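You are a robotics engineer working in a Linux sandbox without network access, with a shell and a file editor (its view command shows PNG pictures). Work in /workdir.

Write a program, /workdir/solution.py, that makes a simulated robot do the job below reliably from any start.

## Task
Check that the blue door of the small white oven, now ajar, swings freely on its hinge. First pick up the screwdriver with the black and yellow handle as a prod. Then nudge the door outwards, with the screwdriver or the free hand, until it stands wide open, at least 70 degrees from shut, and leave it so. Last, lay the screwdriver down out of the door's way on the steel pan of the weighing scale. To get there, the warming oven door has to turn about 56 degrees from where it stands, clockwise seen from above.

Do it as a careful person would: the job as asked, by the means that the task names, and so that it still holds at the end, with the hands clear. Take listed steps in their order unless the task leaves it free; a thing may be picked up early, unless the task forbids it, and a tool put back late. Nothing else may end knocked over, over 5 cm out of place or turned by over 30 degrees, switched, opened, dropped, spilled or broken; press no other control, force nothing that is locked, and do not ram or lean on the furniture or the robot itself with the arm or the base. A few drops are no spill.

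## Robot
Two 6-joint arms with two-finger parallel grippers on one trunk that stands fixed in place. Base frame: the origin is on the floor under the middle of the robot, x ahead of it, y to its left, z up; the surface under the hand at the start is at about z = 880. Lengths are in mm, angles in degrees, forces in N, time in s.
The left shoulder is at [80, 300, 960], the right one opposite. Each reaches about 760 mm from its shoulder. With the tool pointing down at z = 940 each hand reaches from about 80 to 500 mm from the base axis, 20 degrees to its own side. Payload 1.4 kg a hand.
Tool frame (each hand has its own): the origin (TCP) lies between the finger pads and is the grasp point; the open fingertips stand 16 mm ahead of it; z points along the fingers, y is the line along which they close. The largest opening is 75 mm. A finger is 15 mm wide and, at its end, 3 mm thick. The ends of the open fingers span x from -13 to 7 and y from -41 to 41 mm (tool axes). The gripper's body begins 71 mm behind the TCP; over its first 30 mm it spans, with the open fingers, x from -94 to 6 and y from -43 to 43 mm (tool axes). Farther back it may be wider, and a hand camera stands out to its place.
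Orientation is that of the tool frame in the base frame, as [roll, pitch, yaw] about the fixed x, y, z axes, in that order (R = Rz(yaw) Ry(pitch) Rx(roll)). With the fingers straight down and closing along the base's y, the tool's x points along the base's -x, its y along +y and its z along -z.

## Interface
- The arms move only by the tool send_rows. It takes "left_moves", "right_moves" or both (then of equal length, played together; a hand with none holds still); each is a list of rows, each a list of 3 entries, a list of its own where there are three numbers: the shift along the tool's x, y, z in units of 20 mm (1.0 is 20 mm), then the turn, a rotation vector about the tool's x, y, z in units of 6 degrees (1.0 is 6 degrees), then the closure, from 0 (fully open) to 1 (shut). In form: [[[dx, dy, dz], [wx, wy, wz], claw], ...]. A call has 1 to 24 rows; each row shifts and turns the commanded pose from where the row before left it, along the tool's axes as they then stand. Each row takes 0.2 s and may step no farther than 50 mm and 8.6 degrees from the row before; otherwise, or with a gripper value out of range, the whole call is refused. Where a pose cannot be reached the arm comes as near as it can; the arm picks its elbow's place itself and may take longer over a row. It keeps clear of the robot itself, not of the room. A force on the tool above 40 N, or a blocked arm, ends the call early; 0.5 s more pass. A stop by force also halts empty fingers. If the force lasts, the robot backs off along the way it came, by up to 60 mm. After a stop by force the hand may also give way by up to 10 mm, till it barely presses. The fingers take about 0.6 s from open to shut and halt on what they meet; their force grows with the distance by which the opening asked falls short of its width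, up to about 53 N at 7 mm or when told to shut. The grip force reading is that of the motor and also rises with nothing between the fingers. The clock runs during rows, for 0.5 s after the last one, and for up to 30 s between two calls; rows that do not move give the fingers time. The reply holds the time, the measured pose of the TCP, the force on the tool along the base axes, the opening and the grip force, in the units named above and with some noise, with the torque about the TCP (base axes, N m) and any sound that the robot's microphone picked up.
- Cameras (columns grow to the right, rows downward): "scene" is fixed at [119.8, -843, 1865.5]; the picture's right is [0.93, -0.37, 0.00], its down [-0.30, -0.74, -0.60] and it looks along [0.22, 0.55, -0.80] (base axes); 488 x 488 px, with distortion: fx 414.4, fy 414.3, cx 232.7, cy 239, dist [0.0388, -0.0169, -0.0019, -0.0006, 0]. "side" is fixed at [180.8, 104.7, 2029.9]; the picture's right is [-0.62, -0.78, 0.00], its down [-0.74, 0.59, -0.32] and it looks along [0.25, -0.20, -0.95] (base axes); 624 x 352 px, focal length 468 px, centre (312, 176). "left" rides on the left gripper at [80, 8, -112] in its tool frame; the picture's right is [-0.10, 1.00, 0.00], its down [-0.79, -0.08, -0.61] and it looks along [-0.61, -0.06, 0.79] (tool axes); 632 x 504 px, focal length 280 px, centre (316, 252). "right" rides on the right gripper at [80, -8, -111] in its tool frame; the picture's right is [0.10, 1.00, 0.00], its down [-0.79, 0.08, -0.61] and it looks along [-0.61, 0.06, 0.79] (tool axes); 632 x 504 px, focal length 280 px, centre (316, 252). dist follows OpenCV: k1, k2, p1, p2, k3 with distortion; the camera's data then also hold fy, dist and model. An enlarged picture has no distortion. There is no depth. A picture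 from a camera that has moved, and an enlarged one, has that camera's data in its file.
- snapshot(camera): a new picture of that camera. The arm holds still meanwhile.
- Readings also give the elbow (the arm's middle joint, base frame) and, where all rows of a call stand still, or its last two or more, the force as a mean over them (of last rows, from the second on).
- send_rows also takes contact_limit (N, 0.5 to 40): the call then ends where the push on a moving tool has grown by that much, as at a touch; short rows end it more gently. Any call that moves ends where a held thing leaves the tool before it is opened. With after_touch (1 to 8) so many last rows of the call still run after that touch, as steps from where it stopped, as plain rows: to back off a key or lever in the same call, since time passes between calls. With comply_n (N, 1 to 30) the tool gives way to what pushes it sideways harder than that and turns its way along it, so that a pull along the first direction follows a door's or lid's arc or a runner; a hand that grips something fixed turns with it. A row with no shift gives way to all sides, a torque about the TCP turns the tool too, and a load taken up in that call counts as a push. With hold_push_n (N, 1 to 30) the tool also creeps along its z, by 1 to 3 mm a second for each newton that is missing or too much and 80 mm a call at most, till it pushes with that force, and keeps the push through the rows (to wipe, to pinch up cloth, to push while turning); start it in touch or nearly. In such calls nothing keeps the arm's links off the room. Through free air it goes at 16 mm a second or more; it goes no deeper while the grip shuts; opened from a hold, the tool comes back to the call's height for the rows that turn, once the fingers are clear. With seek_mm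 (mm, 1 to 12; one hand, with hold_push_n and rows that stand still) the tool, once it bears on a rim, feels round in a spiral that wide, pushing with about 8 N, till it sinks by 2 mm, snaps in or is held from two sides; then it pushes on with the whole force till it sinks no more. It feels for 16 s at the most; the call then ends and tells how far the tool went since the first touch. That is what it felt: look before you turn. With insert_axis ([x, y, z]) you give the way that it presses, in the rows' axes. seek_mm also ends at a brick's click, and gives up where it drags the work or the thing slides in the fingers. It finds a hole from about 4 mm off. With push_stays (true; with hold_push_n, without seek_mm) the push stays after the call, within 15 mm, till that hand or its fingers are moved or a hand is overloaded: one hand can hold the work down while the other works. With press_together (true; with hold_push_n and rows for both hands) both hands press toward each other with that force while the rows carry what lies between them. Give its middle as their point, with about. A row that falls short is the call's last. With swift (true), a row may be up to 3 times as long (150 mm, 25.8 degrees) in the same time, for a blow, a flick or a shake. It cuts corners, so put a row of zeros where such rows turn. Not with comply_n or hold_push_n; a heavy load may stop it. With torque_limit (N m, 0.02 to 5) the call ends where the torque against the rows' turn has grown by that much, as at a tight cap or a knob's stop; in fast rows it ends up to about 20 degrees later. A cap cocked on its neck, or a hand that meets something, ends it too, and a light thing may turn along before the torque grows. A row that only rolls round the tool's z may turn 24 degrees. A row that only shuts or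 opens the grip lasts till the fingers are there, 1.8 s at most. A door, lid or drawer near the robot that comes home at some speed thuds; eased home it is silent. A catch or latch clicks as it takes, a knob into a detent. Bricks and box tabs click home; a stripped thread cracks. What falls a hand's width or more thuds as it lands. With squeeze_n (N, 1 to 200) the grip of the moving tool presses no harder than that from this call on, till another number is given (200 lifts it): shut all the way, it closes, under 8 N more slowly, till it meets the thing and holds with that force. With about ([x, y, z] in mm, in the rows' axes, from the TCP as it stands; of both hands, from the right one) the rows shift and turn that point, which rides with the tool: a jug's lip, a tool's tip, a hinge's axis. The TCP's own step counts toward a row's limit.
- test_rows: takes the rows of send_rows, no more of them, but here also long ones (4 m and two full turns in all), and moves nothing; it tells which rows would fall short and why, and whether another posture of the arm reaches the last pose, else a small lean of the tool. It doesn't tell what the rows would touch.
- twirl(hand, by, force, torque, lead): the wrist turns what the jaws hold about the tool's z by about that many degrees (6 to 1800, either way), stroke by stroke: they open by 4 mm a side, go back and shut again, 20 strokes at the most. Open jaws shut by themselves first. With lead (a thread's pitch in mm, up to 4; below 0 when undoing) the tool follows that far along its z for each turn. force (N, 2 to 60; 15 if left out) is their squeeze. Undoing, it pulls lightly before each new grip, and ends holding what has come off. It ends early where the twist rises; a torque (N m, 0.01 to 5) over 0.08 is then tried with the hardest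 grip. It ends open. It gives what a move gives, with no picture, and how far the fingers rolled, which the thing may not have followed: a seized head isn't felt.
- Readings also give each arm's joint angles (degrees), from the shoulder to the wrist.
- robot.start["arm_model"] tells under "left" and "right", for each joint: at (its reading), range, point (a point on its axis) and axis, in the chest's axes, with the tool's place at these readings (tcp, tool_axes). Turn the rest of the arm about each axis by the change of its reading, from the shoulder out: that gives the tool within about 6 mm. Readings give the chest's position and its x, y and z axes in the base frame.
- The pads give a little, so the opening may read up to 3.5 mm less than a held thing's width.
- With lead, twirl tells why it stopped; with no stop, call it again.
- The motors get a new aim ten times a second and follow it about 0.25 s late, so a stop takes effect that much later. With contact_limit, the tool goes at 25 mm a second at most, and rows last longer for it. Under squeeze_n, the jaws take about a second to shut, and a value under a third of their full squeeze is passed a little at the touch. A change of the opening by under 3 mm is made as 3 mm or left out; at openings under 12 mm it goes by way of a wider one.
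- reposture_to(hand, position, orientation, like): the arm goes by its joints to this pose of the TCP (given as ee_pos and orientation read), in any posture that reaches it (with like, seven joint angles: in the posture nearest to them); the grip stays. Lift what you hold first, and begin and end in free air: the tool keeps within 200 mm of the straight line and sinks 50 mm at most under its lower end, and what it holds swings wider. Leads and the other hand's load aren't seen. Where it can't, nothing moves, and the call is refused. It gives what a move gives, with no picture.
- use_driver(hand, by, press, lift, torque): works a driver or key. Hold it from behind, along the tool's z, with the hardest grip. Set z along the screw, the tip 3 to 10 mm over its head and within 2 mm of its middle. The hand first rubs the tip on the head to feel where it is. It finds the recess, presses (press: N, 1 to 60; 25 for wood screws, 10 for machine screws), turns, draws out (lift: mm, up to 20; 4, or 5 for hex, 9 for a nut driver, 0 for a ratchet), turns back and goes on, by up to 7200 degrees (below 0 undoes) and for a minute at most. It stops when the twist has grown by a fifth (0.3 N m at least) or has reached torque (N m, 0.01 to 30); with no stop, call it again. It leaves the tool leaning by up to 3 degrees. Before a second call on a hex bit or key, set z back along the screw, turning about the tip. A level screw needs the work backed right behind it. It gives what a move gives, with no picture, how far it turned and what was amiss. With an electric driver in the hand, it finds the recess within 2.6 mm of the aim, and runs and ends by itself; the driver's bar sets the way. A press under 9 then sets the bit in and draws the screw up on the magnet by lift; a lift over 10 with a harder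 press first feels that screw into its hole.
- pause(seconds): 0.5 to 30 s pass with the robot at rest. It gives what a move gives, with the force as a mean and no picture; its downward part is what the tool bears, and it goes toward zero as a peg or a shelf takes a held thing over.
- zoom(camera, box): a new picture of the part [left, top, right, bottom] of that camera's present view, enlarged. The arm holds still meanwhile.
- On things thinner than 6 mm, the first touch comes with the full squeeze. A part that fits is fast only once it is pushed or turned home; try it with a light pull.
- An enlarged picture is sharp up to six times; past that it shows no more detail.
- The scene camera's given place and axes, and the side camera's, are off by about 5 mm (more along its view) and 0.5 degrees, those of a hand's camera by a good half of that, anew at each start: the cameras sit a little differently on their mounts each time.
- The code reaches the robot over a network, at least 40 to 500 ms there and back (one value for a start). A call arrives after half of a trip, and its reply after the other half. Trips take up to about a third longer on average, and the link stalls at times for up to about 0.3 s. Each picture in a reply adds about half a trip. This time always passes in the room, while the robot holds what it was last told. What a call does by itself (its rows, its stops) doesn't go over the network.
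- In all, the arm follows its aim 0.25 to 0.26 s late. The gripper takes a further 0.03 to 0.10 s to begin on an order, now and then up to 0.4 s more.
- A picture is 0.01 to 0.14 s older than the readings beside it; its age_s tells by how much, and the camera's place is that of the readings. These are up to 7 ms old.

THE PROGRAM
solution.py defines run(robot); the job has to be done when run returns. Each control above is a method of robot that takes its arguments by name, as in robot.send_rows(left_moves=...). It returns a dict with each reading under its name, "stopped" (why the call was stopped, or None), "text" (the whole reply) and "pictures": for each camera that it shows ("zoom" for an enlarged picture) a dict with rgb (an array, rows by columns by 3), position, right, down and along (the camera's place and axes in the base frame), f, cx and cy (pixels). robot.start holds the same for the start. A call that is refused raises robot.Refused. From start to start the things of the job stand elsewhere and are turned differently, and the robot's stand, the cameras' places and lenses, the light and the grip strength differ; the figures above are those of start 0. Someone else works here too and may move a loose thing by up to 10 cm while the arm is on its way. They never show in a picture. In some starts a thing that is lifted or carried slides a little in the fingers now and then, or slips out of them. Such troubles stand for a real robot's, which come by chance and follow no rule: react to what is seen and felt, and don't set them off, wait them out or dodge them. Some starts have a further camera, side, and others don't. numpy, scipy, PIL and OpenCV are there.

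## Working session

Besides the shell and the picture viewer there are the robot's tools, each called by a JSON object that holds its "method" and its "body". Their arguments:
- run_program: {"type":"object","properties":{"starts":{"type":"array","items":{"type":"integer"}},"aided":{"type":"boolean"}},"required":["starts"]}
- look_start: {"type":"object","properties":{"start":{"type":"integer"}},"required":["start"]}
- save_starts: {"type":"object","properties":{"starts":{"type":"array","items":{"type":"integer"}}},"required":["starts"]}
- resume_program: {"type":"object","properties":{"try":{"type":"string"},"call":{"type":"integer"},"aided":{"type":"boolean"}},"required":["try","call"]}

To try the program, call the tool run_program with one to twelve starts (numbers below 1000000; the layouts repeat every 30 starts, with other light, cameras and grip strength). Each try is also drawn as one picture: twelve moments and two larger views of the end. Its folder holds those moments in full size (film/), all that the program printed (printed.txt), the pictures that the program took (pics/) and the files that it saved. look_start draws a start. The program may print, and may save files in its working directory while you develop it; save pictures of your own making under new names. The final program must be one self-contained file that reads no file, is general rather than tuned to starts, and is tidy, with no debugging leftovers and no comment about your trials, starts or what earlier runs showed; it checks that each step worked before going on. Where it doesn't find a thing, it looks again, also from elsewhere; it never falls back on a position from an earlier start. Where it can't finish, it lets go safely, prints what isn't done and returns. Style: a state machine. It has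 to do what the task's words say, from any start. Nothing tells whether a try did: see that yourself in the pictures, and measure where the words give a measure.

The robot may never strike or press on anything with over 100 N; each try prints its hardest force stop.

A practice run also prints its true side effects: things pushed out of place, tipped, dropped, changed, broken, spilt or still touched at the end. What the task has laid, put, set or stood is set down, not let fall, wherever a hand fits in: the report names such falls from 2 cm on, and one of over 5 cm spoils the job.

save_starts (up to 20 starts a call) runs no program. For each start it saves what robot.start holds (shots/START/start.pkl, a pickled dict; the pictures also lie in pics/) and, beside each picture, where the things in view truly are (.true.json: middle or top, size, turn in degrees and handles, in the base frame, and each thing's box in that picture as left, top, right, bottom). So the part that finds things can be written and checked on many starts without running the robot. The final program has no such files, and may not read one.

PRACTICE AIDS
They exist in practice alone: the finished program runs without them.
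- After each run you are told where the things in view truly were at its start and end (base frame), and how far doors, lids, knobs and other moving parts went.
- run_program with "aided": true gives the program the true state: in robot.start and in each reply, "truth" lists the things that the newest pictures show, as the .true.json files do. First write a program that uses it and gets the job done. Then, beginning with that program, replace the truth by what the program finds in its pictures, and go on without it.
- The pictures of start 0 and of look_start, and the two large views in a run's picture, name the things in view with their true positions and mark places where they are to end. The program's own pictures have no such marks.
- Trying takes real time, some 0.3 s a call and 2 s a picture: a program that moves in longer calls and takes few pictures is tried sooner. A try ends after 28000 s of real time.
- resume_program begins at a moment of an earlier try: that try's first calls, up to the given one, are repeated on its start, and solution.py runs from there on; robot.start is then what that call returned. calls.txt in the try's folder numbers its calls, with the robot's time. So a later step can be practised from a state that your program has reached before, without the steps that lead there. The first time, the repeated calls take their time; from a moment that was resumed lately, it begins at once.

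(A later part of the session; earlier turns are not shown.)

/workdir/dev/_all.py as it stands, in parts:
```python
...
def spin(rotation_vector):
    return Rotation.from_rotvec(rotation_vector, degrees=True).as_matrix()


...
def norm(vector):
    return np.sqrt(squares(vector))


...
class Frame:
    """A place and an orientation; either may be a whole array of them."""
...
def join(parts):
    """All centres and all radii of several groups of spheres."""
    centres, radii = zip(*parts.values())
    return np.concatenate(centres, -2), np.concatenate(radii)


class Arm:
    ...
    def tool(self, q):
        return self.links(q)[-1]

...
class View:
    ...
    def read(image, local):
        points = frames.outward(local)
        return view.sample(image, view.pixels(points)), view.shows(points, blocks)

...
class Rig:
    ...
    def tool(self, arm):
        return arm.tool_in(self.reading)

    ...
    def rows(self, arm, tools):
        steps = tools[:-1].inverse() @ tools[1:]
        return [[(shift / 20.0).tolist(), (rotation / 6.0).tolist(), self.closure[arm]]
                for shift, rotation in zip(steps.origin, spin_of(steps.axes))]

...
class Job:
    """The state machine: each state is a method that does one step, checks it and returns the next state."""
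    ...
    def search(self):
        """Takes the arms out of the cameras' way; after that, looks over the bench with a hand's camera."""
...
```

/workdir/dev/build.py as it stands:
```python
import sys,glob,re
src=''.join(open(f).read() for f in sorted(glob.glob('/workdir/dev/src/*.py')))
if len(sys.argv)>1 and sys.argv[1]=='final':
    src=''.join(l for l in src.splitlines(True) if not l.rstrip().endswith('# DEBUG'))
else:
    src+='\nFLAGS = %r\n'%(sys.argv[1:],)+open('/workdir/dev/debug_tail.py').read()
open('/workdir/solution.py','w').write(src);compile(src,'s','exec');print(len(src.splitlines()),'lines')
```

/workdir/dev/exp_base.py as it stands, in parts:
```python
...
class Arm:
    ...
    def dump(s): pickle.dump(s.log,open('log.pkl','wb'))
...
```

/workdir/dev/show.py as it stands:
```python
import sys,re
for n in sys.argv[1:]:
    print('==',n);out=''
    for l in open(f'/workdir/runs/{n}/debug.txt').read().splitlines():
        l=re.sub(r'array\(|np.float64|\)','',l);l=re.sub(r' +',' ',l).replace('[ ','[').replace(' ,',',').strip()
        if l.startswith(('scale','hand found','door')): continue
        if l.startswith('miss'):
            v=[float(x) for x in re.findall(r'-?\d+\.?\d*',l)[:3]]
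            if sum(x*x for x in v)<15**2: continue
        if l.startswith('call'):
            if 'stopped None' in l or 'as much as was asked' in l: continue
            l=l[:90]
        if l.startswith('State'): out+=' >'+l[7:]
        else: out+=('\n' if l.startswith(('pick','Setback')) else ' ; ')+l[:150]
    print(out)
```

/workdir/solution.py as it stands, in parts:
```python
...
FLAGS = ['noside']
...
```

```bash
cd /workdir/dev && grep RELAY cover.txt | cut -c1-170 | awk 'NR%2==0'; echo; grep -v RELAY cover.txt | python3 -c "
import sys,re
L=[l for l in sys.stdin];g=[float(re.search(r'gap (-?\d+)',l)[1]) for l in L];print(sorted(g)[:40])
print(max(float(re.search(r'all (\S+)',l)[1]) for l in L))"
```

```text
1 [ 42. -33.   0.] [441. -31.] 11 r A pitch -10 roll   7 twist   0 x  70 op 36 pick 6.6 all 15.3 gap 19  4.1s 0.3s RELAY 9.1 -> [ 400. -160.] 15 then 2.4
1 [30. 83.  0.] [ 368. -121.] 11 r B pitch -30 roll   7 twist   0 x  -5 op 61 pick 1.4 all 12.5 gap 23  4.7s 0.4s RELAY 3.9 -> [ 400. -160.] 0 then 2.4
5 [-34. -65.   0.] [ 393. -130.] -14 l B pitch -10 roll  21 twist   0 x  14 op 45 pick 6.3 all inf gap 22  3.0s 0.3s RELAY 14.8 -> [ 480. -190.] 150 then 8.9
5 [53. 16.  0.] [313. -42.] -14 l B pitch -24 roll  30 twist  10 x  69 op 22 pick 13.6 all inf gap 12  3.3s 0.3s RELAY 50.5 -> [ 520. -160.] -165 then 14.6
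5 [47. 79.  0.] [250. -48.] -14 l A pitch -10 roll  21 twist  22 x  88 op 22 pick 17.5 all inf gap 19  2.6s 0.4s RELAY 26.3 -> [ 520. -190.] 165 then 8.9
5 [16. 41.  0.] [288. -80.] -14 l B pitch -20 roll  30 twist   0 x 110 op 22 pick 11.2 all inf gap 16  4.5s 0.3s RELAY 48.1 -> [ 520. -190.] -165 then 10.0
5 [-1. 84.  0.] [245. -96.] -14 l A pitch  18 roll  21 twist  22 x 129 op 22 pick 23.1 all inf gap 16  3.0s 0.4s RELAY 31.4 -> [ 520. -190.] 150 then 8.9
6 [ 68. -36.   0.] [445. -65.] -32 r B pitch -40 roll   7 twist   0 x  14 op 59 pick 4.9 all 21.6 gap 9  4.0s 0.2s RELAY 7.2 -> [ 400. -160.] 0 then 2.3
9 [65. 38.  0.] [406. -53.] 159 r A pitch  47 roll   7 twist  12 x -24 op 62 pick 12.0 all 27.6 gap 6  6.1s 0.3s RELAY 16.1 -> [ 480. -160.] 60 then 3.5
12 [80. 51.  0.] [ 334. -183.] 21 r A pitch -30 roll   0 twist   0 x  14 op 59 pick 2.2 all 14.4 gap 14  6.5s 0.7s RELAY 5.0 -> [ 440. -160.] 15 then 2.3
16 [49. 37.  0.] [383. -30.] 4 r A pitch -20 roll   7 twist   0 x 110 op 36 pick 7.6 all inf gap 22  4.7s 0.2s RELAY 11.0 -> [ 560. -100.] -135 then 3.1
16 [45. 40.  0.] [384. -35.] 4 r A pitch -20 roll   7 twist   0 x  90 op 36 pick 7.3 all inf gap 12  3.5s 0.2s RELAY 10.6 -> [ 400. -160.] 15 then 3.1
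16 [ 8. 78.  0.] [383. -88.] 4 r B pitch -20 roll  21 twist   0 x  -5 op 47 pick 6.0 all 13.5 gap 16  4.7s 0.3s RELAY 9.1 -> [ 440. -160.] -15 then 3.1
17 [59. 14.  0.] [395. -73.] -108 r A pitch -30 roll  14 twist   0 x   4 op 47 pick 5.2 all 13.9 gap 9  6.9s 0.3s RELAY 8.2 -> [ 520. -100.] -135 then 2.9
17 [ 24. -42.   0.] [459. -58.] -108 r A pitch -21 roll   7 twist  12 x  14 op 59 pick 4.9 all 15.1 gap 18  6.3s 0.2s RELAY 7.9 -> [ 520. -100.] -135 then 2.9
17 [40. 19.  0.] [405. -90.] -108 r B pitch -39 roll   0 twist  12 x   4 op 61 pick 4.0 all 13.0 gap 15  6.9s 0.2s RELAY 6.8 -> [ 520. -100.] -135 then 2.9
19 [40. 15.  0.] [411. -84.] -19 r B pitch -40 roll  14 twist   0 x   4 op 47 pick 6.0 all 14.2 gap 11  4.9s 0.2s RELAY 8.3 -> [ 400. -160.] 0 then 2.4
19 [39. 79.  0.] [ 366. -129.] -19 r B pitch -30 roll   0 twist   0 x   4 op 61 pick 1.6 all 12.8 gap 9  4.5s 0.2s RELAY 3.9 -> [ 400. -160.] 0 then 2.4
19 [  2. -42.   0.] [478. -71.] -19 r A pitch -10 roll   0 twist  12 x  -5 op 61 pick 2.6 all 15.5 gap 18  7.0s 0.3s RELAY 4.9 -> [ 520. -130.] -150 then 2.2
19 [ 48. -22.   0.] [431. -52.] -19 r B pitch -20 roll   0 twist   0 x  90 op 36 pick 8.1 all inf gap 19  4.1s 0.2s RELAY 10.3 -> [ 400. -160.] 0 then 2.4
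21 [-42.  -4.   0.] [ 373. -116.] -33 r B pitch -30 roll   7 twist   0 x   4 op 47 pick 2.6 all inf gap 12  5.4s 0.3s RELAY 6.9 -> [ 560. -130.] -150 then 2.0
21 [-35.  53.   0.] [ 328. -151.] -33 r B pitch -39 roll   0 twist  12 x  14 op 59 pick 5.0 all 34.7 gap 13  5.0s 0.2s RELAY 9.2 -> [ 560. -130.] -150 then 2.0
21 [10. 42.  0.] [ 304. -113.] -33 r B pitch -20 roll   7 twist   0 x  90 op 36 pick 8.3 all inf gap 13  5.0s 0.4s RELAY 12.9 -> [ 560. -100.] -120 then 4.0
21 [82. 12.  0.] [275. -40.] -33 r B pitch -30 roll   7 twist   0 x 110 op 36 pick 10.1 all inf gap 14  4.5s 0.3s RELAY 14.7 -> [ 560. -100.] -120 then 4.0
22 [62. 71.  0.] [355. -48.] 168 r A pitch  40 roll  21 twist   0 x  70 op 22 pick 10.8 all 23.7 gap 16  6.4s 0.4s RELAY 14.0 -> [ 480. -130.] -150 then 2.8
22 [52. 84.  0.] [354. -64.] 168 r A pitch  40 roll  14 twist   0 x  70 op 22 pick 9.5 all 22.5 gap 15  6.4s 0.6s RELAY 13.0 -> [ 480. -130.] -150 then 2.8
24 [34. 59.  0.] [420. -82.] -59 r B pitch -40 roll   0 twist   0 x   4 op 61 pick 2.7 all 21.1 gap 14  5.1s 0.3s RELAY 4.9 -> [ 400. -160.] 0 then 2.4
28 [ 20. -78.   0.] [446. -40.] 3 r A pitch -20 roll   7 twist   0 x  40 op 55 pick 7.0 all 14.5 gap 22  5.7s 0.4s RELAY 9.7 -> [ 440. -160.] 15 then 2.5
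28 [71.  6.  0.] [351. -63.] 3 r A pitch -20 roll   7 twist   0 x 110 op 36 pick 7.8 all inf gap 21  4.8s 0.3s RELAY 10.8 -> [ 560. -100.] -135 then 2.7

[7.0, 9.0, 9.0, 9.0, 9.0, 10.0, 10.0, 10.0, 10.0, 10.0, 10.0, 10.0, 10.0, 10.0, 11.0, 11.0, 11.0, 11.0, 11.0, 11.0, 11.0, 11.0, 11.0, 11.0, 11.0, 11.0, 11.0, 11.0, 11.0, 11.0, 12.0, 12.0, 12.0, 12.0, 13.0, 13.0, 13.0, 13.0, 13.0, 13.0]
14.5
```

```bash
cd /workdir && cat > dev/debug_tail.py <<'EOF'


import pickle as _pk
np.set_printoptions(precision=1, suppress=True, linewidth=200)
class _Proxy:
    def __init__(s, robot, out):
        s._r = robot; s.start = robot.start; s.Refused = robot.Refused; s.log = []; s.last = {k: v for k, v in robot.start.items() if k != 'pictures'}; s.n = 0; s.out = out
        if 'noside' in FLAGS: s.start = {**robot.start, 'pictures': {k: v for k, v in robot.start['pictures'].items() if k != 'side'}}
        s.rng = np.random.default_rng(int(abs(robot.start['pictures']['scene']['position'][0]) * 1000))
        drops = [f[5:] for f in FLAGS if f.startswith('drop:')]
        s.drop = drops[s.rng.integers(len(drops))] if drops else None
    def state(s):
        return [l[7:] for l in s.out.getvalue().splitlines() if l.startswith('State')][-1]
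    def dropping(s, kw):
        key = [k for k in kw if k.endswith('_moves')][0]; rows = kw[key]
        name, lo, hi = s.drop.split(':')
        if s.state() != name or len(rows) < 5 or rows[0][2] < 0.99: return None
        s.drop = None; j = max(1, int(len(rows) * s.rng.uniform(float(lo), float(hi)))); z = [0., 0., 0.]
        s._r.send_rows(**{key: rows[:j]})
        r = s._r.send_rows(**{key: [[z, z, 0.3]] * 3})
        print('Setback: TEST DROP in', name, j, len(rows), r[key[:-6] + '_ee_pos'])
        s._r.pause(seconds=1.0)
        r = s._r.send_rows(**{key: [[z, z, 1.0]] * 3})
        return {**r, 'stopped': 'test drop'}
    def __getattr__(s, name):
        f = getattr(s._r, name)
        def call(**kw):
            s.n += 1
            r = (name == 'send_rows' and s.drop and s.dropping(kw)) or f(**kw)
            if name in ('snapshot', 'zoom'): s.log.append((s.n, name, kw, s.last, r))
            elif name == 'test_rows':
                if 'fall short' in r['text']: print('  test', r['text'][:300])
            else:
                s.last = r
                if r['stopped'] or 'reach' in r['text'] or 'sound' in r['text'] or 'heard' in r['text']: print('  call', s.n, 'stopped', r['stopped'], '|', [l for l in r['text'].split('\n') if not l.startswith(('left_', 'right_', 'chest', 't:'))])
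            return r
        return call
def run(robot):
    import contextlib, io
    out = io.StringIO(); p = _Proxy(robot, out)
    try:
        with contextlib.redirect_stdout(out):
            Job(p).run()
    finally:
        _pk.dump((robot.start, p.log), open('log.pkl', 'wb'))
        open('debug.txt', 'w').write(out.getvalue())
        L = out.getvalue().splitlines()
        print(' '.join(l[7:] for l in L if l.startswith('State'))[:600])
        print('\n'.join(l[:100] for l in L if l.startswith(('Setback', 'Not done')))[:700])
EOF
python3 dev/build.py drop:lay:0.5:1.0 drop:lay:0.3:0.9 drop:push:0.2:1.0
```

```text
1692 lines
```

{"method": "run_program", "body": {"starts": [92,93,96,99,101,103,108,113]}}

```text
start 92: the program ran to its end; ended at 158 s after 85 calls; force stops 0; side effects: none; picture: runs/019_start92/film.png
truly, at the start (base frame, mm): flat screwdriver middle [541.0, -312.0, 895.0], turned -27.0 degrees; warming oven door middle [753.0, -141.0, 1037.0], turned to 30.0 degrees (shut 0.0, open 100.0); parts scale pan top [325.0, -608.0, 930.0], turned 135.0 degrees; scale power key middle [156.0, -523.0, 914.0], slid to -0.0 (shut 0.0, open 2.0); scale tare key middle [120.0, -559.0, 914.0], slid to -0.0 (shut 0.0, open 2.0); parts scale middle [301.0, -583.0, 905.0], turned 135.0 degrees; skirted relay middle [71.0, -679.0, 903.0], turned 135.0 degrees; skirted relay middle [21.0, -728.0, 903.0], turned 135.0 degrees; relay tester middle [131.0, -838.0, 911.0], turned 135.0 degrees; skirted relay middle [-28.0, -778.0, 903.0], turned 135.0 degrees; red reject bin middle [506.0, -817.0, 942.0], turned 135.0 degrees; warming oven dial middle [622.0, -361.0, 985.0], turned to 0.0 degrees (shut 0.0, open 135.0)
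truly, at the end (base frame, mm): flat screwdriver middle [319.0, -591.0, 942.0], turned 86.0 degrees; warming oven door middle [791.0, 16.0, 1037.0], turned to 86.4 degrees (shut 0.0, open 100.0); parts scale pan top [325.0, -608.0, 930.0], turned 135.0 degrees
truly, parts that move: warming oven door turns from 0 (shut) to 100 (open) degrees: 30 at the start, 30 to 86.4 on the way, 86.4 at the end; scale power key slides from 0 (shut) to 2 (open) mm: -0 at the start, -0 to -0 on the way, -0 at the end; scale tare key slides from 0 (shut) to 2 (open) mm: -0 at the start, -0 to -0 on the way, -0 at the end; warming oven dial turns from 0 (shut) to 135 (open) degrees: 0 at the start, 0 to 0 on the way, 0 at the end; left checking bench drawer slides from 0 (shut) to 465 (open) mm: 0 at the start, 0 to 0 on the way, 0 at the end; relay test key slides from 0 (shut) to 2 (open) mm: -0 at the start, -0 to -0 on the way, -0 at the end
survey assess choose reach aim grasp check_grip line_up recover withdraw survey assess choose reach aim choose reach aim grasp check_grip line_up push check_door check_grip lay recover withdraw survey assess choose reach aim grasp check_grip lay withdraw survey assess report
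Setback: stopped in row 6 (right hand): the held thing left the tool; the commanded pose is now the 
Setback: TEST DROP in lay 10 19 [597.7, -274.8, 934.2]
Setback: test drop

start 93: the program ran to its end; ended at 161 s after 71 calls; force stops 0; side effects: none; picture: runs/019_start93/film.png
truly, at the start (base frame, mm): flat screwdriver middle [473.0, -320.0, 895.0], turned -59.0 degrees; warming oven door middle [753.0, -141.0, 1037.0], turned to 30.0 degrees (shut 0.0, open 100.0); parts scale pan top [400.0, -682.0, 930.0], turned 135.0 degrees; scale power key middle [230.0, -598.0, 914.0], slid to -0.0 (shut 0.0, open 2.0); scale tare key middle [194.0, -633.0, 914.0], slid to -0.0 (shut 0.0, open 2.0); skirted relay middle [71.0, -679.0, 903.0], turned 135.0 degrees; parts scale middle [375.0, -658.0, 905.0], turned 135.0 degrees; skirted relay middle [21.0, -728.0, 903.0], turned 135.0 degrees; relay tester middle [131.0, -838.0, 911.0], turned 135.0 degrees; skirted relay middle [-28.0, -778.0, 903.0], turned 135.0 degrees; middle checking bench drawer middle [119.0, -826.0, 757.0], slid to 0.0 (shut 0.0, open 465.0); warming oven dial middle [622.0, -361.0, 985.0], turned to 0.0 degrees (shut 0.0, open 135.0)
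truly, at the end (base frame, mm): flat screwdriver middle [388.0, -695.0, 945.0], turned -106.0 degrees; warming oven door middle [792.0, 17.0, 1037.0], turned to 87.1 degrees (shut 0.0, open 100.0); parts scale pan top [400.0, -682.0, 930.0], turned 135.0 degrees
truly, parts that move: warming oven door turns from 0 (shut) to 100 (open) degrees: 30 at the start, 30 to 87.1 on the way, 87.1 at the end; scale power key slides from 0 (shut) to 2 (open) mm: -0 at the start, -0 to -0 on the way, -0 at the end; scale tare key slides from 0 (shut) to 2 (open) mm: -0 at the start, -0 to -0 on the way, -0 at the end; middle checking bench drawer slides from 0 (shut) to 465 (open) mm: 0 at the start, 0 to 0 on the way, 0 at the end; warming oven dial turns from 0 (shut) to 135 (open) degrees: 0 at the start, 0 to 0.1 on the way, 0.1 at the end; left checking bench drawer slides from 0 (shut) to 465 (open) mm: 0 at the start, 0 to 0 on the way, 0 at the end
survey assess choose reach aim grasp check_grip line_up push check_door check_grip recover withdraw survey assess choose reach aim grasp check_grip line_up push check_door check_grip lay withdraw survey assess report
Setback: TEST DROP in push 8 21 [559.7, -329.8, 1004.2]
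Setback: the screwdriver has left the hand

start 96: the program ran to its end; ended at 89 s after 51 calls; force stops 0; side effects: none; picture: runs/019_start96/film.png
truly, at the start (base frame, mm): flat screwdriver middle [436.0, -413.0, 895.0], turned -167.0 degrees; warming oven door middle [753.0, -212.0, 1037.0], turned to 30.0 degrees (shut 0.0, open 100.0); parts scale pan top [308.0, -661.0, 930.0], turned 135.0 degrees; scale power key middle [138.0, -576.0, 914.0], slid to -0.0 (shut 0.0, open 2.0); scale tare key middle [103.0, -612.0, 914.0], slid to -0.0 (shut 0.0, open 2.0); parts scale middle [283.0, -636.0, 905.0], turned 135.0 degrees; skirted relay middle [71.0, -750.0, 903.0], turned 135.0 degrees; skirted relay middle [21.0, -799.0, 903.0], turned 135.0 degrees; relay tester middle [131.0, -909.0, 911.0], turned 135.0 degrees; middle checking bench drawer middle [119.0, -896.0, 757.0], slid to 0.0 (shut 0.0, open 465.0)
truly, at the end (base frame, mm): flat screwdriver middle [278.0, -621.0, 945.0], turned 94.0 degrees; warming oven door middle [791.0, -55.0, 1037.0], turned to 86.5 degrees (shut 0.0, open 100.0); parts scale pan top [308.0, -661.0, 930.0], turned 135.0 degrees
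truly, parts that move: warming oven door turns from 0 (shut) to 100 (open) degrees: 30 at the start, 30 to 86.5 on the way, 86.5 at the end; scale power key slides from 0 (shut) to 2 (open) mm: -0 at the start, -0 to -0 on the way, -0 at the end; scale tare key slides from 0 (shut) to 2 (open) mm: -0 at the start, -0 to -0 on the way, -0 at the end; middle checking bench drawer slides from 0 (shut) to 465 (open) mm: 0 at the start, 0 to 0 on the way, 0 at the end; warming oven dial turns from 0 (shut) to 135 (open) degrees: 0 at the start, 0 to 0 on the way, 0 at the end; left checking bench drawer slides from 0 (shut) to 465 (open) mm: 0 at the start, 0 to 0 on the way, 0 at the end; relay test key slides from 0 (shut) to 2 (open) mm: -0 at the start, -0 to -0 on the way, -0 at the end
survey assess choose reach aim grasp check_grip line_up push check_door check_grip line_up push check_door check_grip lay withdraw survey assess report
Setback: TEST DROP in push 17 21 [556.7, -305.1, 1030.3]

start 99: the program ran to its end; ended at 96 s after 51 calls; force stops 0; side effects: none; picture: runs/019_start99/film.png
truly, at the start (base frame, mm): flat screwdriver middle [578.0, -363.0, 895.0], turned 24.0 degrees; warming oven door middle [753.0, -141.0, 1037.0], turned to 30.0 degrees (shut 0.0, open 100.0); parts scale pan top [405.0, -634.0, 930.0], turned 135.0 degrees; scale power key middle [235.0, -549.0, 914.0], slid to -0.0 (shut 0.0, open 2.0); scale tare key middle [200.0, -585.0, 914.0], slid to -0.0 (shut 0.0, open 2.0); parts scale middle [380.0, -610.0, 905.0], turned 135.0 degrees; skirted relay middle [21.0, -728.0, 903.0], turned 135.0 degrees; relay tester middle [131.0, -838.0, 911.0], turned 135.0 degrees; skirted relay middle [-28.0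, -778.0, 903.0], turned 135.0 degrees; middle checking bench drawer middle [119.0, -826.0, 757.0], slid to 0.0 (shut 0.0, open 465.0)
truly, at the end (base frame, mm): flat screwdriver middle [404.0, -667.0, 945.0], turned -85.0 degrees; warming oven door middle [795.0, 20.0, 1037.0], turned to 88.4 degrees (shut 0.0, open 100.0); parts scale pan top [405.0, -634.0, 930.0], turned 135.0 degrees
truly, parts that move: warming oven door turns from 0 (shut) to 100 (open) degrees: 30 at the start, 30 to 88.4 on the way, 88.4 at the end; scale power key slides from 0 (shut) to 2 (open) mm: -0 at the start, -0 to -0 on the way, -0 at the end; scale tare key slides from 0 (shut) to 2 (open) mm: -0 at the start, -0 to -0 on the way, -0 at the end; middle checking bench drawer slides from 0 (shut) to 465 (open) mm: 0 at the start, 0 to 0 on the way, 0 at the end; warming oven dial turns from 0 (shut) to 135 (open) degrees: 0 at the start, 0 to 0 on the way, 0 at the end; left checking bench drawer slides from 0 (shut) to 465 (open) mm: 0 at the start, 0 to 0 on the way, 0 at the end; relay test key slides from 0 (shut) to 2 (open) mm: -0 at the start, -0 to -0 on the way, -0 at the end
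survey assess choose reach aim grasp check_grip line_up push check_door check_grip line_up push check_door check_grip lay withdraw survey assess report
Setback: TEST DROP in push 7 20 [575.4, -320.0, 1033.5]

start 101: the program ran to its end; ended at 218 s after 114 calls; force stops 0; side effects: none; picture: runs/019_start101/film.png
truly, at the start (base frame, mm): flat screwdriver middle [513.0, -324.0, 895.0], turned -111.0 degrees; warming oven door middle [753.0, -141.0, 1037.0], turned to 30.0 degrees (shut 0.0, open 100.0); parts scale pan top [360.0, -643.0, 930.0], turned 135.0 degrees; scale power key middle [190.0, -558.0, 914.0], slid to -0.0 (shut 0.0, open 2.0); scale tare key middle [155.0, -593.0, 914.0], slid to -0.0 (shut 0.0, open 2.0); parts scale middle [335.0, -618.0, 905.0], turned 135.0 degrees; skirted relay middle [71.0, -679.0, 903.0], turned 135.0 degrees; skirted relay middle [21.0, -728.0, 903.0], turned 135.0 degrees; relay test key middle [88.0, -795.0, 930.0], slid to -0.0 (shut 0.0, open 2.0); relay tester middle [131.0, -838.0, 911.0], turned 135.0 degrees; middle checking bench drawer middle [119.0, -826.0, 757.0], slid to 0.0 (shut 0.0, open 465.0); warming oven dial middle [622.0, -361.0, 985.0], turned to 0.0 degrees (shut 0.0, open 135.0)
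truly, at the end (base frame, mm): flat screwdriver middle [378.0, -625.0, 938.0], turned 2.0 degrees; warming oven door middle [796.0, 21.0, 1037.0], turned to 89.1 degrees (shut 0.0, open 100.0); parts scale pan top [360.0, -643.0, 930.0], turned 135.0 degrees
truly, parts that move: warming oven door turns from 0 (shut) to 100 (open) degrees: 30 at the start, 30 to 89.1 on the way, 89.1 at the end; scale power key slides from 0 (shut) to 2 (open) mm: -0 at the start, -0 to -0 on the way, -0 at the end; scale tare key slides from 0 (shut) to 2 (open) mm: -0 at the start, -0 to -0 on the way, -0 at the end; relay test key slides from 0 (shut) to 2 (open) mm: -0 at the start, -0 to -0 on the way, -0 at the end; middle checking bench drawer slides from 0 (shut) to 465 (open) mm: 0 at the start, 0 to 0 on the way, 0 at the end; warming oven dial turns from 0 (shut) to 135 (open) degrees: 0 at the start, 0 to 0 on the way, 0 at the end; left checking bench drawer slides from 0 (shut) to 465 (open) mm: 0 at the start, 0 to 0 on the way, 0 at the end
survey assess choose reach aim recover withdraw survey assess choose reach aim grasp check_grip line_up push check_door check_grip lay recover withdraw survey assess choose reach aim grasp recover withdraw survey assess choose reach aim grasp check_grip relay withdraw survey assess choose reach aim grasp check_grip lay withdraw survey assess report
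Setback: the screwdriver is not under the hand
Setback: TEST DROP in lay 11 18 [606.2, -260.4, 939.1]
Setback: test drop
Setback: the fingers have missed the screwdriver

start 103: the program ran to its end; ended at 117 s after 63 calls; force stops 0; side effects: none; picture: runs/019_start103/film.png
truly, at the start (base frame, mm): flat screwdriver middle [520.0, -420.0, 895.0], turned -139.0 degrees; warming oven door middle [789.0, -176.0, 1037.0], turned to 30.0 degrees (shut 0.0, open 100.0); parts scale pan top [328.0, -611.0, 930.0], turned 135.0 degrees; scale power key middle [158.0, -526.0, 914.0], slid to -0.0 (shut 0.0, open 2.0); scale tare key middle [123.0, -561.0, 914.0], slid to -0.0 (shut 0.0, open 2.0); parts scale middle [303.0, -586.0, 905.0], turned 135.0 degrees; skirted relay middle [106.0, -714.0, 903.0], turned 135.0 degrees; skirted relay middle [57.0, -764.0, 903.0], turned 135.0 degrees; skirted relay middle [7.0, -813.0, 903.0], turned 135.0 degrees; relay tester middle [166.0, -873.0, 911.0], turned 135.0 degrees; red reject bin middle [508.0, -820.0, 942.0], turned 135.0 degrees
truly, at the end (base frame, mm): flat screwdriver middle [310.0, -606.0, 938.0], turned 56.0 degrees; warming oven door middle [830.0, -16.0, 1037.0], turned to 88.3 degrees (shut 0.0, open 100.0); parts scale pan top [328.0, -611.0, 930.0], turned 135.0 degrees; scale power key middle [158.0, -526.0, 914.0], slid to -0.0 (shut 0.0, open 2.0)
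truly, parts that move: warming oven door turns from 0 (shut) to 100 (open) degrees: 30 at the start, 30 to 88.3 on the way, 88.3 at the end; scale power key slides from 0 (shut) to 2 (open) mm: -0 at the start, -0 to -0 on the way, -0 at the end; scale tare key slides from 0 (shut) to 2 (open) mm: -0 at the start, -0 to -0 on the way, -0 at the end; warming oven dial turns from 0 (shut) to 135 (open) degrees: 0 at the start, 0 to 0 on the way, 0 at the end; left checking bench drawer slides from 0 (shut) to 465 (open) mm: 0 at the start, 0 to 0 on the way, 0 at the end; middle checking bench drawer slides from 0 (shut) to 465 (open) mm: 0 at the start, 0 to 0 on the way, 0 at the end
survey assess choose reach aim grasp check_grip line_up push check_door check_grip lay recover withdraw survey assess choose reach aim grasp check_grip lay withdraw survey assess report
Setback: TEST DROP in lay 16 20 [618.7, -296.9, 955.7]
Setback: test drop

start 108: the program ran to its end; ended at 110 s after 60 calls; force stops 0; side effects: none; picture: runs/019_start108/film.png
truly, at the start (base frame, mm): flat screwdriver middle [486.0, -378.0, 895.0], turned 60.0 degrees; warming oven door middle [789.0, -176.0, 1037.0], turned to 30.0 degrees (shut 0.0, open 100.0); parts scale pan top [328.0, -611.0, 930.0], turned 135.0 degrees; scale power key middle [158.0, -526.0, 914.0], slid to -0.0 (shut 0.0, open 2.0); scale tare key middle [123.0, -561.0, 914.0], slid to -0.0 (shut 0.0, open 2.0); parts scale middle [303.0, -586.0, 905.0], turned 135.0 degrees; skirted relay middle [106.0, -714.0, 903.0], turned 135.0 degrees; skirted relay middle [57.0, -764.0, 903.0], turned 135.0 degrees; relay test key middle [124.0, -831.0, 930.0], slid to -0.0 (shut 0.0, open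 2.0); relay tester middle [166.0, -873.0, 911.0], turned 135.0 degrees; middle checking bench drawer middle [154.0, -861.0, 757.0], slid to 0.0 (shut 0.0, open 465.0); red reject bin middle [508.0, -820.0, 942.0], turned 135.0 degrees
truly, at the end (base frame, mm): flat screwdriver middle [347.0, -621.0, 945.0], turned 15.0 degrees; warming oven door middle [826.0, -20.0, 1037.0], turned to 86.6 degrees (shut 0.0, open 100.0); parts scale pan top [328.0, -611.0, 930.0], turned 135.0 degrees
truly, parts that move: warming oven door turns from 0 (shut) to 100 (open) degrees: 30 at the start, 30 to 86.6 on the way, 86.6 at the end; scale power key slides from 0 (shut) to 2 (open) mm: -0 at the start, -0 to -0 on the way, -0 at the end; scale tare key slides from 0 (shut) to 2 (open) mm: -0 at the start, -0 to -0 on the way, -0 at the end; relay test key slides from 0 (shut) to 2 (open) mm: -0 at the start, -0 to -0 on the way, -0 at the end; middle checking bench drawer slides from 0 (shut) to 465 (open) mm: 0 at the start, 0 to 0 on the way, 0 at the end; warming oven dial turns from 0 (shut) to 135 (open) degrees: 0 at the start, 0 to 0 on the way, 0 at the end; left checking bench drawer slides from 0 (shut) to 465 (open) mm: 0 at the start, 0 to 0 on the way, 0 at the end
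survey assess choose reach aim grasp check_grip line_up push check_door check_grip lay recover withdraw survey assess choose reach aim grasp check_grip lay withdraw survey assess report
Setback: TEST DROP in lay 12 15 [562.0, -385.2, 950.0]
Setback: test drop

start 113: the program ran to its end; ended at 139 s after 68 calls; force stops 0; side effects: none; picture: runs/019_start113/film.png
truly, at the start (base frame, mm): flat screwdriver middle [480.0, -306.0, 895.0], turned -35.0 degrees; warming oven door middle [718.0, -176.0, 1037.0], turned to 30.0 degrees (shut 0.0, open 100.0); parts scale pan top [362.0, -677.0, 930.0], turned 135.0 degrees; scale power key middle [192.0, -593.0, 914.0], slid to -0.0 (shut 0.0, open 2.0); scale tare key middle [157.0, -628.0, 914.0], slid to -0.0 (shut 0.0, open 2.0); parts scale middle [337.0, -653.0, 905.0], turned 135.0 degrees; skirted relay middle [35.0, -714.0, 903.0], turned 135.0 degrees; skirted relay middle [-14.0, -764.0, 903.0], turned 135.0 degrees; relay tester middle [95.0, -873.0, 911.0], turned 135.0 degrees; skirted relay middle [-64.0, -813.0, 903.0], turned 135.0 degrees; warming oven dial middle [587.0, -396.0, 985.0], turned to 0.0 degrees (shut 0.0, open 135.0)
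truly, at the end (base frame, mm): flat screwdriver middle [345.0, -667.0, 937.0], turned 59.0 degrees; warming oven door middle [757.0, -18.0, 1037.0], turned to 87.3 degrees (shut 0.0, open 100.0); parts scale pan top [362.0, -677.0, 930.0], turned 135.0 degrees
truly, parts that move: warming oven door turns from 0 (shut) to 100 (open) degrees: 30 at the start, 30 to 87.3 on the way, 87.3 at the end; scale power key slides from 0 (shut) to 2 (open) mm: -0 at the start, -0 to -0 on the way, -0 at the end; scale tare key slides from 0 (shut) to 2 (open) mm: -0 at the start, -0 to -0 on the way, -0 at the end; warming oven dial turns from 0 (shut) to 135 (open) degrees: 0 at the start, 0 to 0 on the way, 0 at the end; left checking bench drawer slides from 0 (shut) to 465 (open) mm: 0 at the start, 0 to 0 on the way, 0 at the end
survey assess choose reach aim grasp check_grip line_up push check_door check_grip recover withdraw survey assess choose reach aim grasp check_grip line_up push check_door check_grip lay withdraw survey assess report
Setback: TEST DROP in push 17 20 [537.5, -266.9, 1025.3]
Setback: the screwdriver has left the hand
```

```bash
cd /workdir && python3 dev/show.py 019_start93 019_start101 019_start113
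```

```text
== 019_start93
 >survey ; found [([443.8, -273.9, 895.3], (1.5, ([443.1, -271., 895.5], (1.5] >assess >choose
pick 0.0 right 61.41428571428571 [-5. -0. 2.5] [-1. 0. -0.] [0. 0. -1.] False >reach >aim ; seen ([2.7, -3., -5.4], [-0.9, -0.5, -0.9] ; seen ([-1.5, 3.4, 5. ], [3.8, 2.3, 0.3] >grasp ; touch [1.1 -2.4 -3.5] [2.3, 0.4, 4.8] ; grip 32.5 54.1 [2.2 -2.1 -3.6] ; miss [-4.6 0.2 -15.8] [1.6 1. -0. ] F [-1.5, -1.5, -2.5] w 32.2 t 25.7 >check_grip ; load fit [-2.2 -0.7 2.3 -0. 0.2] [-1.9 -1.8 -0.2 0.6 -0.6] 0.82 87 0.9 >line_up ; prod 2.7 [10.8 30.9 121.1 -76.9 134.5 -105.7] [35.9 65.3 73.5 -63.7 140.9 -105.8] [21.2 289.7 1037. 85.9 290.1 961.7] ; load fit [0.8 0. -0.1 0. -0. ] [0.2 1.1 -0.5 0.1 -0.1] 0.79 87 0.88 >push
Setback: TEST DROP in push 8 21 [559.7, -329.8, 1004.2] ; call 19 stopped test drop | ["right joints allow a turn about the tool's z of: [220.0, -10 >check_door >check_grip
Setback: the screwdriver has left the hand >recover >withdraw >survey ; found [([513.3, -344.8, 895.6], (1.4, ([513.4, -341.6, 895.6], (1.5] >assess >choose
pick 0.3 right 61.41428571428571 [-5. 0. 6.] [0.9 0. 0.3] [0.3 0. -0.9] False >reach >aim ; seen ([-2.2, -5.6, -3.8], [0.7, -0.3, 0.2] ; seen ([0.1, 1., -0. ], [-0.6, 0.2, -0. ] >grasp ; touch [2.7 -2.4 -3. ] [1.4, -2.4, 5.2] ; grip 32.2 52.6 [5.4 -3.2 -3.2] ; miss [-3.2 6.2 -13.9] [2.3 -0.3 0.5] F [-4.0, 2.0, -4.5] w 32.0 t 92.0 >check_grip ; load fit [5.2 -0.8 -5. -6.2 2.6] [6.7 -4.1 -4.5 -3.4 -0.4] 0.8 79 0.57 >line_up ; prod 5.3 [-10.3 7.5 120.6 -29. 89.5 69.6] [27.2 32. 94.2 -21.8 125.1 78.6] [21.3 281.2 990. 85.9 255.5 945.2] ; load fit [-2.8 -2. 4.8 0.6 0. ] [-0.5 -1.3 3.1 1.2 0.3] 0.78 74 0.5 >push >check_door >check_grip ; load fit [-2.3 0. 1.1 -1.3 -0.2] [-0.2 2.1 -3.5 0. 0.1] 0.71 80 0.36 >lay ; load fit [0.7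 3.1 -2.8 3.7 -1.7] [1.6 0.5 -0.6 0.7 1.3] 0.81 81 0.66 ; touch [0.2 -2.8 8.2] [4.3, -2.9, 3.2] >withdraw >survey ; found [([401.1, -641.4, 945.5], (1.0, ([401.9, -640.4, 945.4], (1.4] >assess >report ; Done: the door stands 87 degrees from shut ; Done: the screwdriver lies on the pan
== 019_start101
 >survey ; found [([533.2, -270.7, 895.4], (1.5, ([533., -270.2, 895.6], (1.5] >assess >choose
pick 0.3 right 61.41428571428571 [-5. -0. 3.9] [0.9 0. -0.3] [-0.3 0. -0.9] False >reach >aim ; seen None
Setback: the screwdriver is not under the hand >recover >withdraw >survey ; found [([552.6, -364.2, 895.4], (1.6, ([552.7, -361.5, 895.6], (1.4] >assess >choose
pick 4.5 right 46.72 [4. -2.6 10.4] [-1. -0. 0.2] [-0.2 0.2 -1. ] False >reach >aim ; seen ([5.5, -11.5, 1.6], [-0.7, 0.3, -0.3] ; seen ([-2.9, -0., -0.2], [0.8, -0.3, 0.5] ; seen ([0., 0.1, 0.6], [-0., 0., -0.] >grasp ; touch [2.7 -2.7 1.3] [1.6, -0.1, 4.0] ; grip 32.8 59.0 [2.5 -2.8 0. ] ; miss [-2.3 3.1 -25.1] [2.4 -0.3 0.3] F [0.4, 0.9, -4.4] w 32.8 t 43.1 >check_grip ; load fit [-0.7 0.2 4.7 -3.4 0.3] [-1.3 0.8 1.1 -4.3 -1.1] 0.64 74 0.75 >line_up ; prod 2.1 [15.9 41.3 112.9 -64.5 154. -91.7] [37.2 67.6 61.9 -44.1 149.6 -98.6] [21.2 290.2 973.8 85.9 290. 965.9] ; load fit [0. -1. 6. 0.8 -1.2] [-0.4 3.3 8.9 1.5 -2.9] 0.71 83 0.34 >push ; miss [4.3 9.2 -11.3] [-0.7 -2. -1.9] F [6.3, 5.2, -3.7] w 32.8 t 74.6 >check_door >check_grip ; load fit [-1.4 -2.2 0.9 -0.2 -1.2] [-1.4 2.1 0.6 0.1 -2.1] 0.59 87 0.54 >lay
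Setback: TEST DROP in lay 11 18 [606.2, -260.4, 939.1] ; call 36 stopped test drop | ["right joints allow a turn about the tool's z of: [180.0, -50
Setback: test drop >recover >withdraw >survey ; found [([643.5, -280.5, 895.6], (1.6, ([644.3, -277.9, 895.5], (1.4] >assess >choose ; costs inf 9.004955440954076
pick 8.9 right 22.0 [70. 4.7 8.2] [-1. -0.1 -0.2] [0.2 -0.5 -0.9] True >reach >aim ; seen ([7.2, 0.5, 14.7], [0.6, -0.1, -2. ] ; seen ([2.2, 0.5, -0.9], [-0.8, 0.2, 0.4] >grasp ; touch [8.1 -0.8 9.2] [-0.6, 0.0, 3.3] ; grip 0.0 45.2 [5.3 -1.5 -6.6] ; miss [-5.1 -1.9 -17.8] [-2.7 0.9 -0.1] F [-2.2, -0.5, -2.0] w 22.0 t 114.3
Setback: the fingers have missed the screwdriver >recover >withdraw >survey ; found [([660.8, -276.9, 895.5], (1.6, ([661.9, -276.5, 895.5], (1.4] >assess >choose ; costs inf 10.033622629344082
pick 9.9 right 46.72 [5. 4.6 12.2] [-0.9 0. -0.5] [0.4 -0.4 -0.8] True >reach >aim ; seen ([10.9, -2.3, 15.2], [-0., 0., -2.3] ; seen ([5.3, 3.8, -1.1], [1.1, -0.6, 0.7] ; seen ([0.2, 0.7, -1.2], [0.2, -0.1, 0.1] >grasp ; touch [1.4 1.2 -2.2] [2.7, -0.9, 5.7] ; grip 31.3 58.7 [3.5 1.3 -3.1] ; miss [-1.3 2.7 -23.9] [-1.5 1.5 0.3] F [2.5, 0.1, -1.0] w 30.6 t 146.4 >check_grip ; load fit [-5.9 -1.1 0.2 -5.5 -1.8] [-7.9 -0.7 0.3 -5.3 -1.8] 0.71 107 1.1 >relay ; load fit [5. 0.2 0.7 3.4 -1.4] [3.4 3.1 -0.8 -0.5 -4.6] 0.66 103 0.97 ; touch [0.5 2. 9. ] [4.6, -0.4, 2.7] >withdraw >survey ; found [([540.8, -240.3, 895.6], (1.6, ([541.7, -241., 895.5], (1.4] >assess >choose
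pick 0.3 right 61.41428571428571 [-5. -0. 3.9] [-0.9 0. -0.3] [0.3 0. -0.9] False >reach >aim ; seen ([12.3, -0.7, 6.2], [1., -0.6, -1.8] ; seen ([-2.2, 1.7, -1.4], [-0.1, 0.1, 0. ] >grasp ; touch [2.3 -4. 0.2] [8.9, -1.5, 4.7] ; grip 32.4 59.4 [2.1 -3.6 -0.1] >check_grip ; load fit [4.6 -1.6 0.1 1.9 -1.2] [1.8 0.6 0.6 3. -2.9] 0.76 100 1.14 >lay ; miss [-0.5 3.1 -15.2] [-1.8 1.4 0.2] F [-0.4, 1.3, -3.8] w 31.3 t 195.7 ; load fit [0.3 0. 5.2 -3.5 -2.9] [0.9 0.6 5.6 -2.1 -3.2] 0.59 90 0.85 ; touch [0.6 -0.9 9.2] [2.6, -4.2, 4.4] >withdraw >survey ; found [([322.8, -626.7, 945.4], (1.3, ([322.8, -625.8, 945.4], (1.5] >assess >report ; Done: the door stands 89 degrees from shut ; Done: the screwdriver lies on the pan
== 019_start113
 >survey ; found [([433.6, -273., 895.6], (1.6, ([434., -273.7, 895.4], (1.5] >assess >choose
pick 0.2 right 61.41428571428571 [-5. -0. 3.9] [-0.9 0. -0.3] [0.3 0. -0.9] False >reach >aim ; seen ([1., -2., -6.4], [1.5, 1.8, 0.3] ; seen ([-0.7, -0.3, 1.8], [0.7, 0.8, -0.3] >grasp ; touch [0.1 0.6 0.1] [0.8, 0.9, 4.3] ; grip 31.9 50.8 [-1.8 -1.6 -0.3] ; miss [-1.5 -2.1 -17. ] [1.1 1.5 -0.4] F [0.6, -0.5, -2.7] w 31.8 t 23.2 >check_grip ; load fit [0. 0.4 0.3 1.1 0. ] [0.4 2. 0.8 2.2 -0.8] 0.68 100 0.98 >line_up ; prod 5.2 [0.1 6.7 131.4 -40.5 104.2 -107.4] [34.4 37.7 93.6 -26. 134. -100.2] [21.1 280. 998.2 86. 258.4 945.1] ; load fit [0.4 -2. -2.7 0.5 -0.5] [-0.9 1. -0.1 -0.2 0.4] 0.59 101 0.99 >push
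Setback: TEST DROP in push 17 20 [537.5, -266.9, 1025.3] ; call 19 stopped test drop | ["right joints allow a turn about the tool's z of: [220.0, -10 >check_door >check_grip
Setback: the screwdriver has left the hand >recover >withdraw >survey ; found [([602.7, -337., 895.4], (1.5, ([602.5, -337.5, 895.5], (1.4] >assess >choose
pick 5.7 right 46.72 [4. 5.4 14.1] [-0.9 0.1 0.3] [-0.3 -0.3 -0.9] False >reach >aim ; seen ([-1.4, -7.3, -7. ], [0.8, -0.1, -3.3] ; seen ([0.2, 1.2, 1.5], [-0.3, 0., -0.4] >grasp ; touch [-0.8 -3. 0. ] [1.4, 2.0, 4.7] ; grip 32.8 51.4 [0. -3.6 -0.6] ; miss [-2.7 -5.8 -26.6] [-2.6 0.6 -1. ] F [-7.6, -1.5, -4.3] w 32.8 t 78.9 >check_grip ; load fit [3.9 -0.7 6.1 1.3 1.4] [4.4 2.1 0.8 -0.4 0.9] 0.67 79 0.61 >line_up ; prod 0.8 [18. 39.1 120.6 -73.5 151.9 -93. ] [32.7 59. 79.8 -54.1 141.9 -94. ] [36.8 276.8 967.1 85.9 290.1 967.2] ; load fit [-0.5 0.5 2.8 -0.4 0. ] [-1.1 1.4 0.2 -1. 0.5] 0.63 78 0.69 >push ; miss [3.2 9.2 -12. ] [-0.8 -1.8 -1.3] F [1.7, 0.7, -0.8] w 32.8 t 104.3 >check_door >check_grip ; load fit [1.4 0.7 2.2 1.8 -0.5] [-0.7 0.2 -1.9 1.3 -1.2] 0.62 77 0.79 >lay ; load fit [0.7 0.2 4.9 0.5 0.2] [0.3 -0.9 2.3 0. 0.6] 0.7 82 0.75 ; touch [1.3 -2. 0.2] [2.7, -3.7, 4.5] >withdraw >survey ; found [([315.9, -715.5, 945.1], (1.4, ([314.8, -714.9, 945.5], (1.3] >assess >report ; Done: the door stands 87 degrees from shut ; Done: the screwdriver lies on the pan
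```

View /workdir/runs/019_start93/film.png

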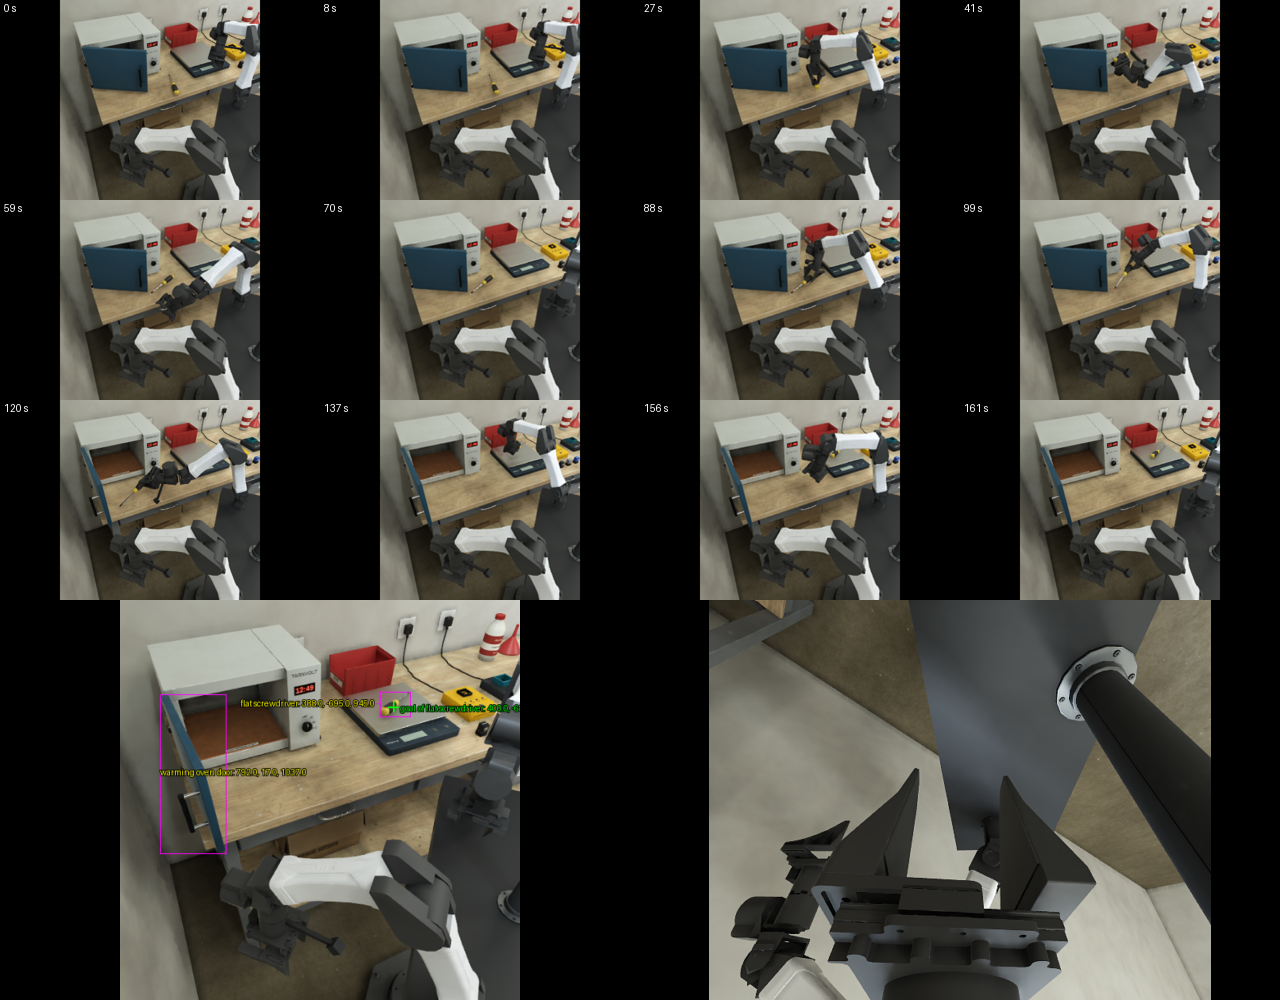

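```bash
cd /workdir && python3 - <<'EOF'
p='/workdir/dev/debug_tail.py';s=open(p).read()
s=s.replace("""        s.drop = None; j = max(1, int(len(rows) * s.rng.uniform(float(lo), float(hi)))); z = [0., 0., 0.]
""","""        j = max(1, int(len(rows) * s.rng.uniform(float(lo), float(hi)))); z = [0., 0., 0.]
        if float(lo) > 2:
            t = s.job.rig.tool(s.job.arm); far = []
            for row in rows:
                t = t @ Frame(np.array(row[0]) * 20, spin(np.array(row[1]) * 6)); far.append(norm((t.origin - s.job.scale.origin)[:2]))
            if not hasattr(s, 'far'): s.far = s.rng.uniform(float(lo), float(hi))
            if min(far) > s.far: return None
            j = int(np.argmax(np.array(far) < s.far)) + 1
        s.drop = None
""").replace("            Job(p).run()","            p.job = Job(p); p.job.run()")
open(p,'w').write(s)
EOF
python3 dev/build.py drop:lay:90:230
```

```text
1700 lines
```

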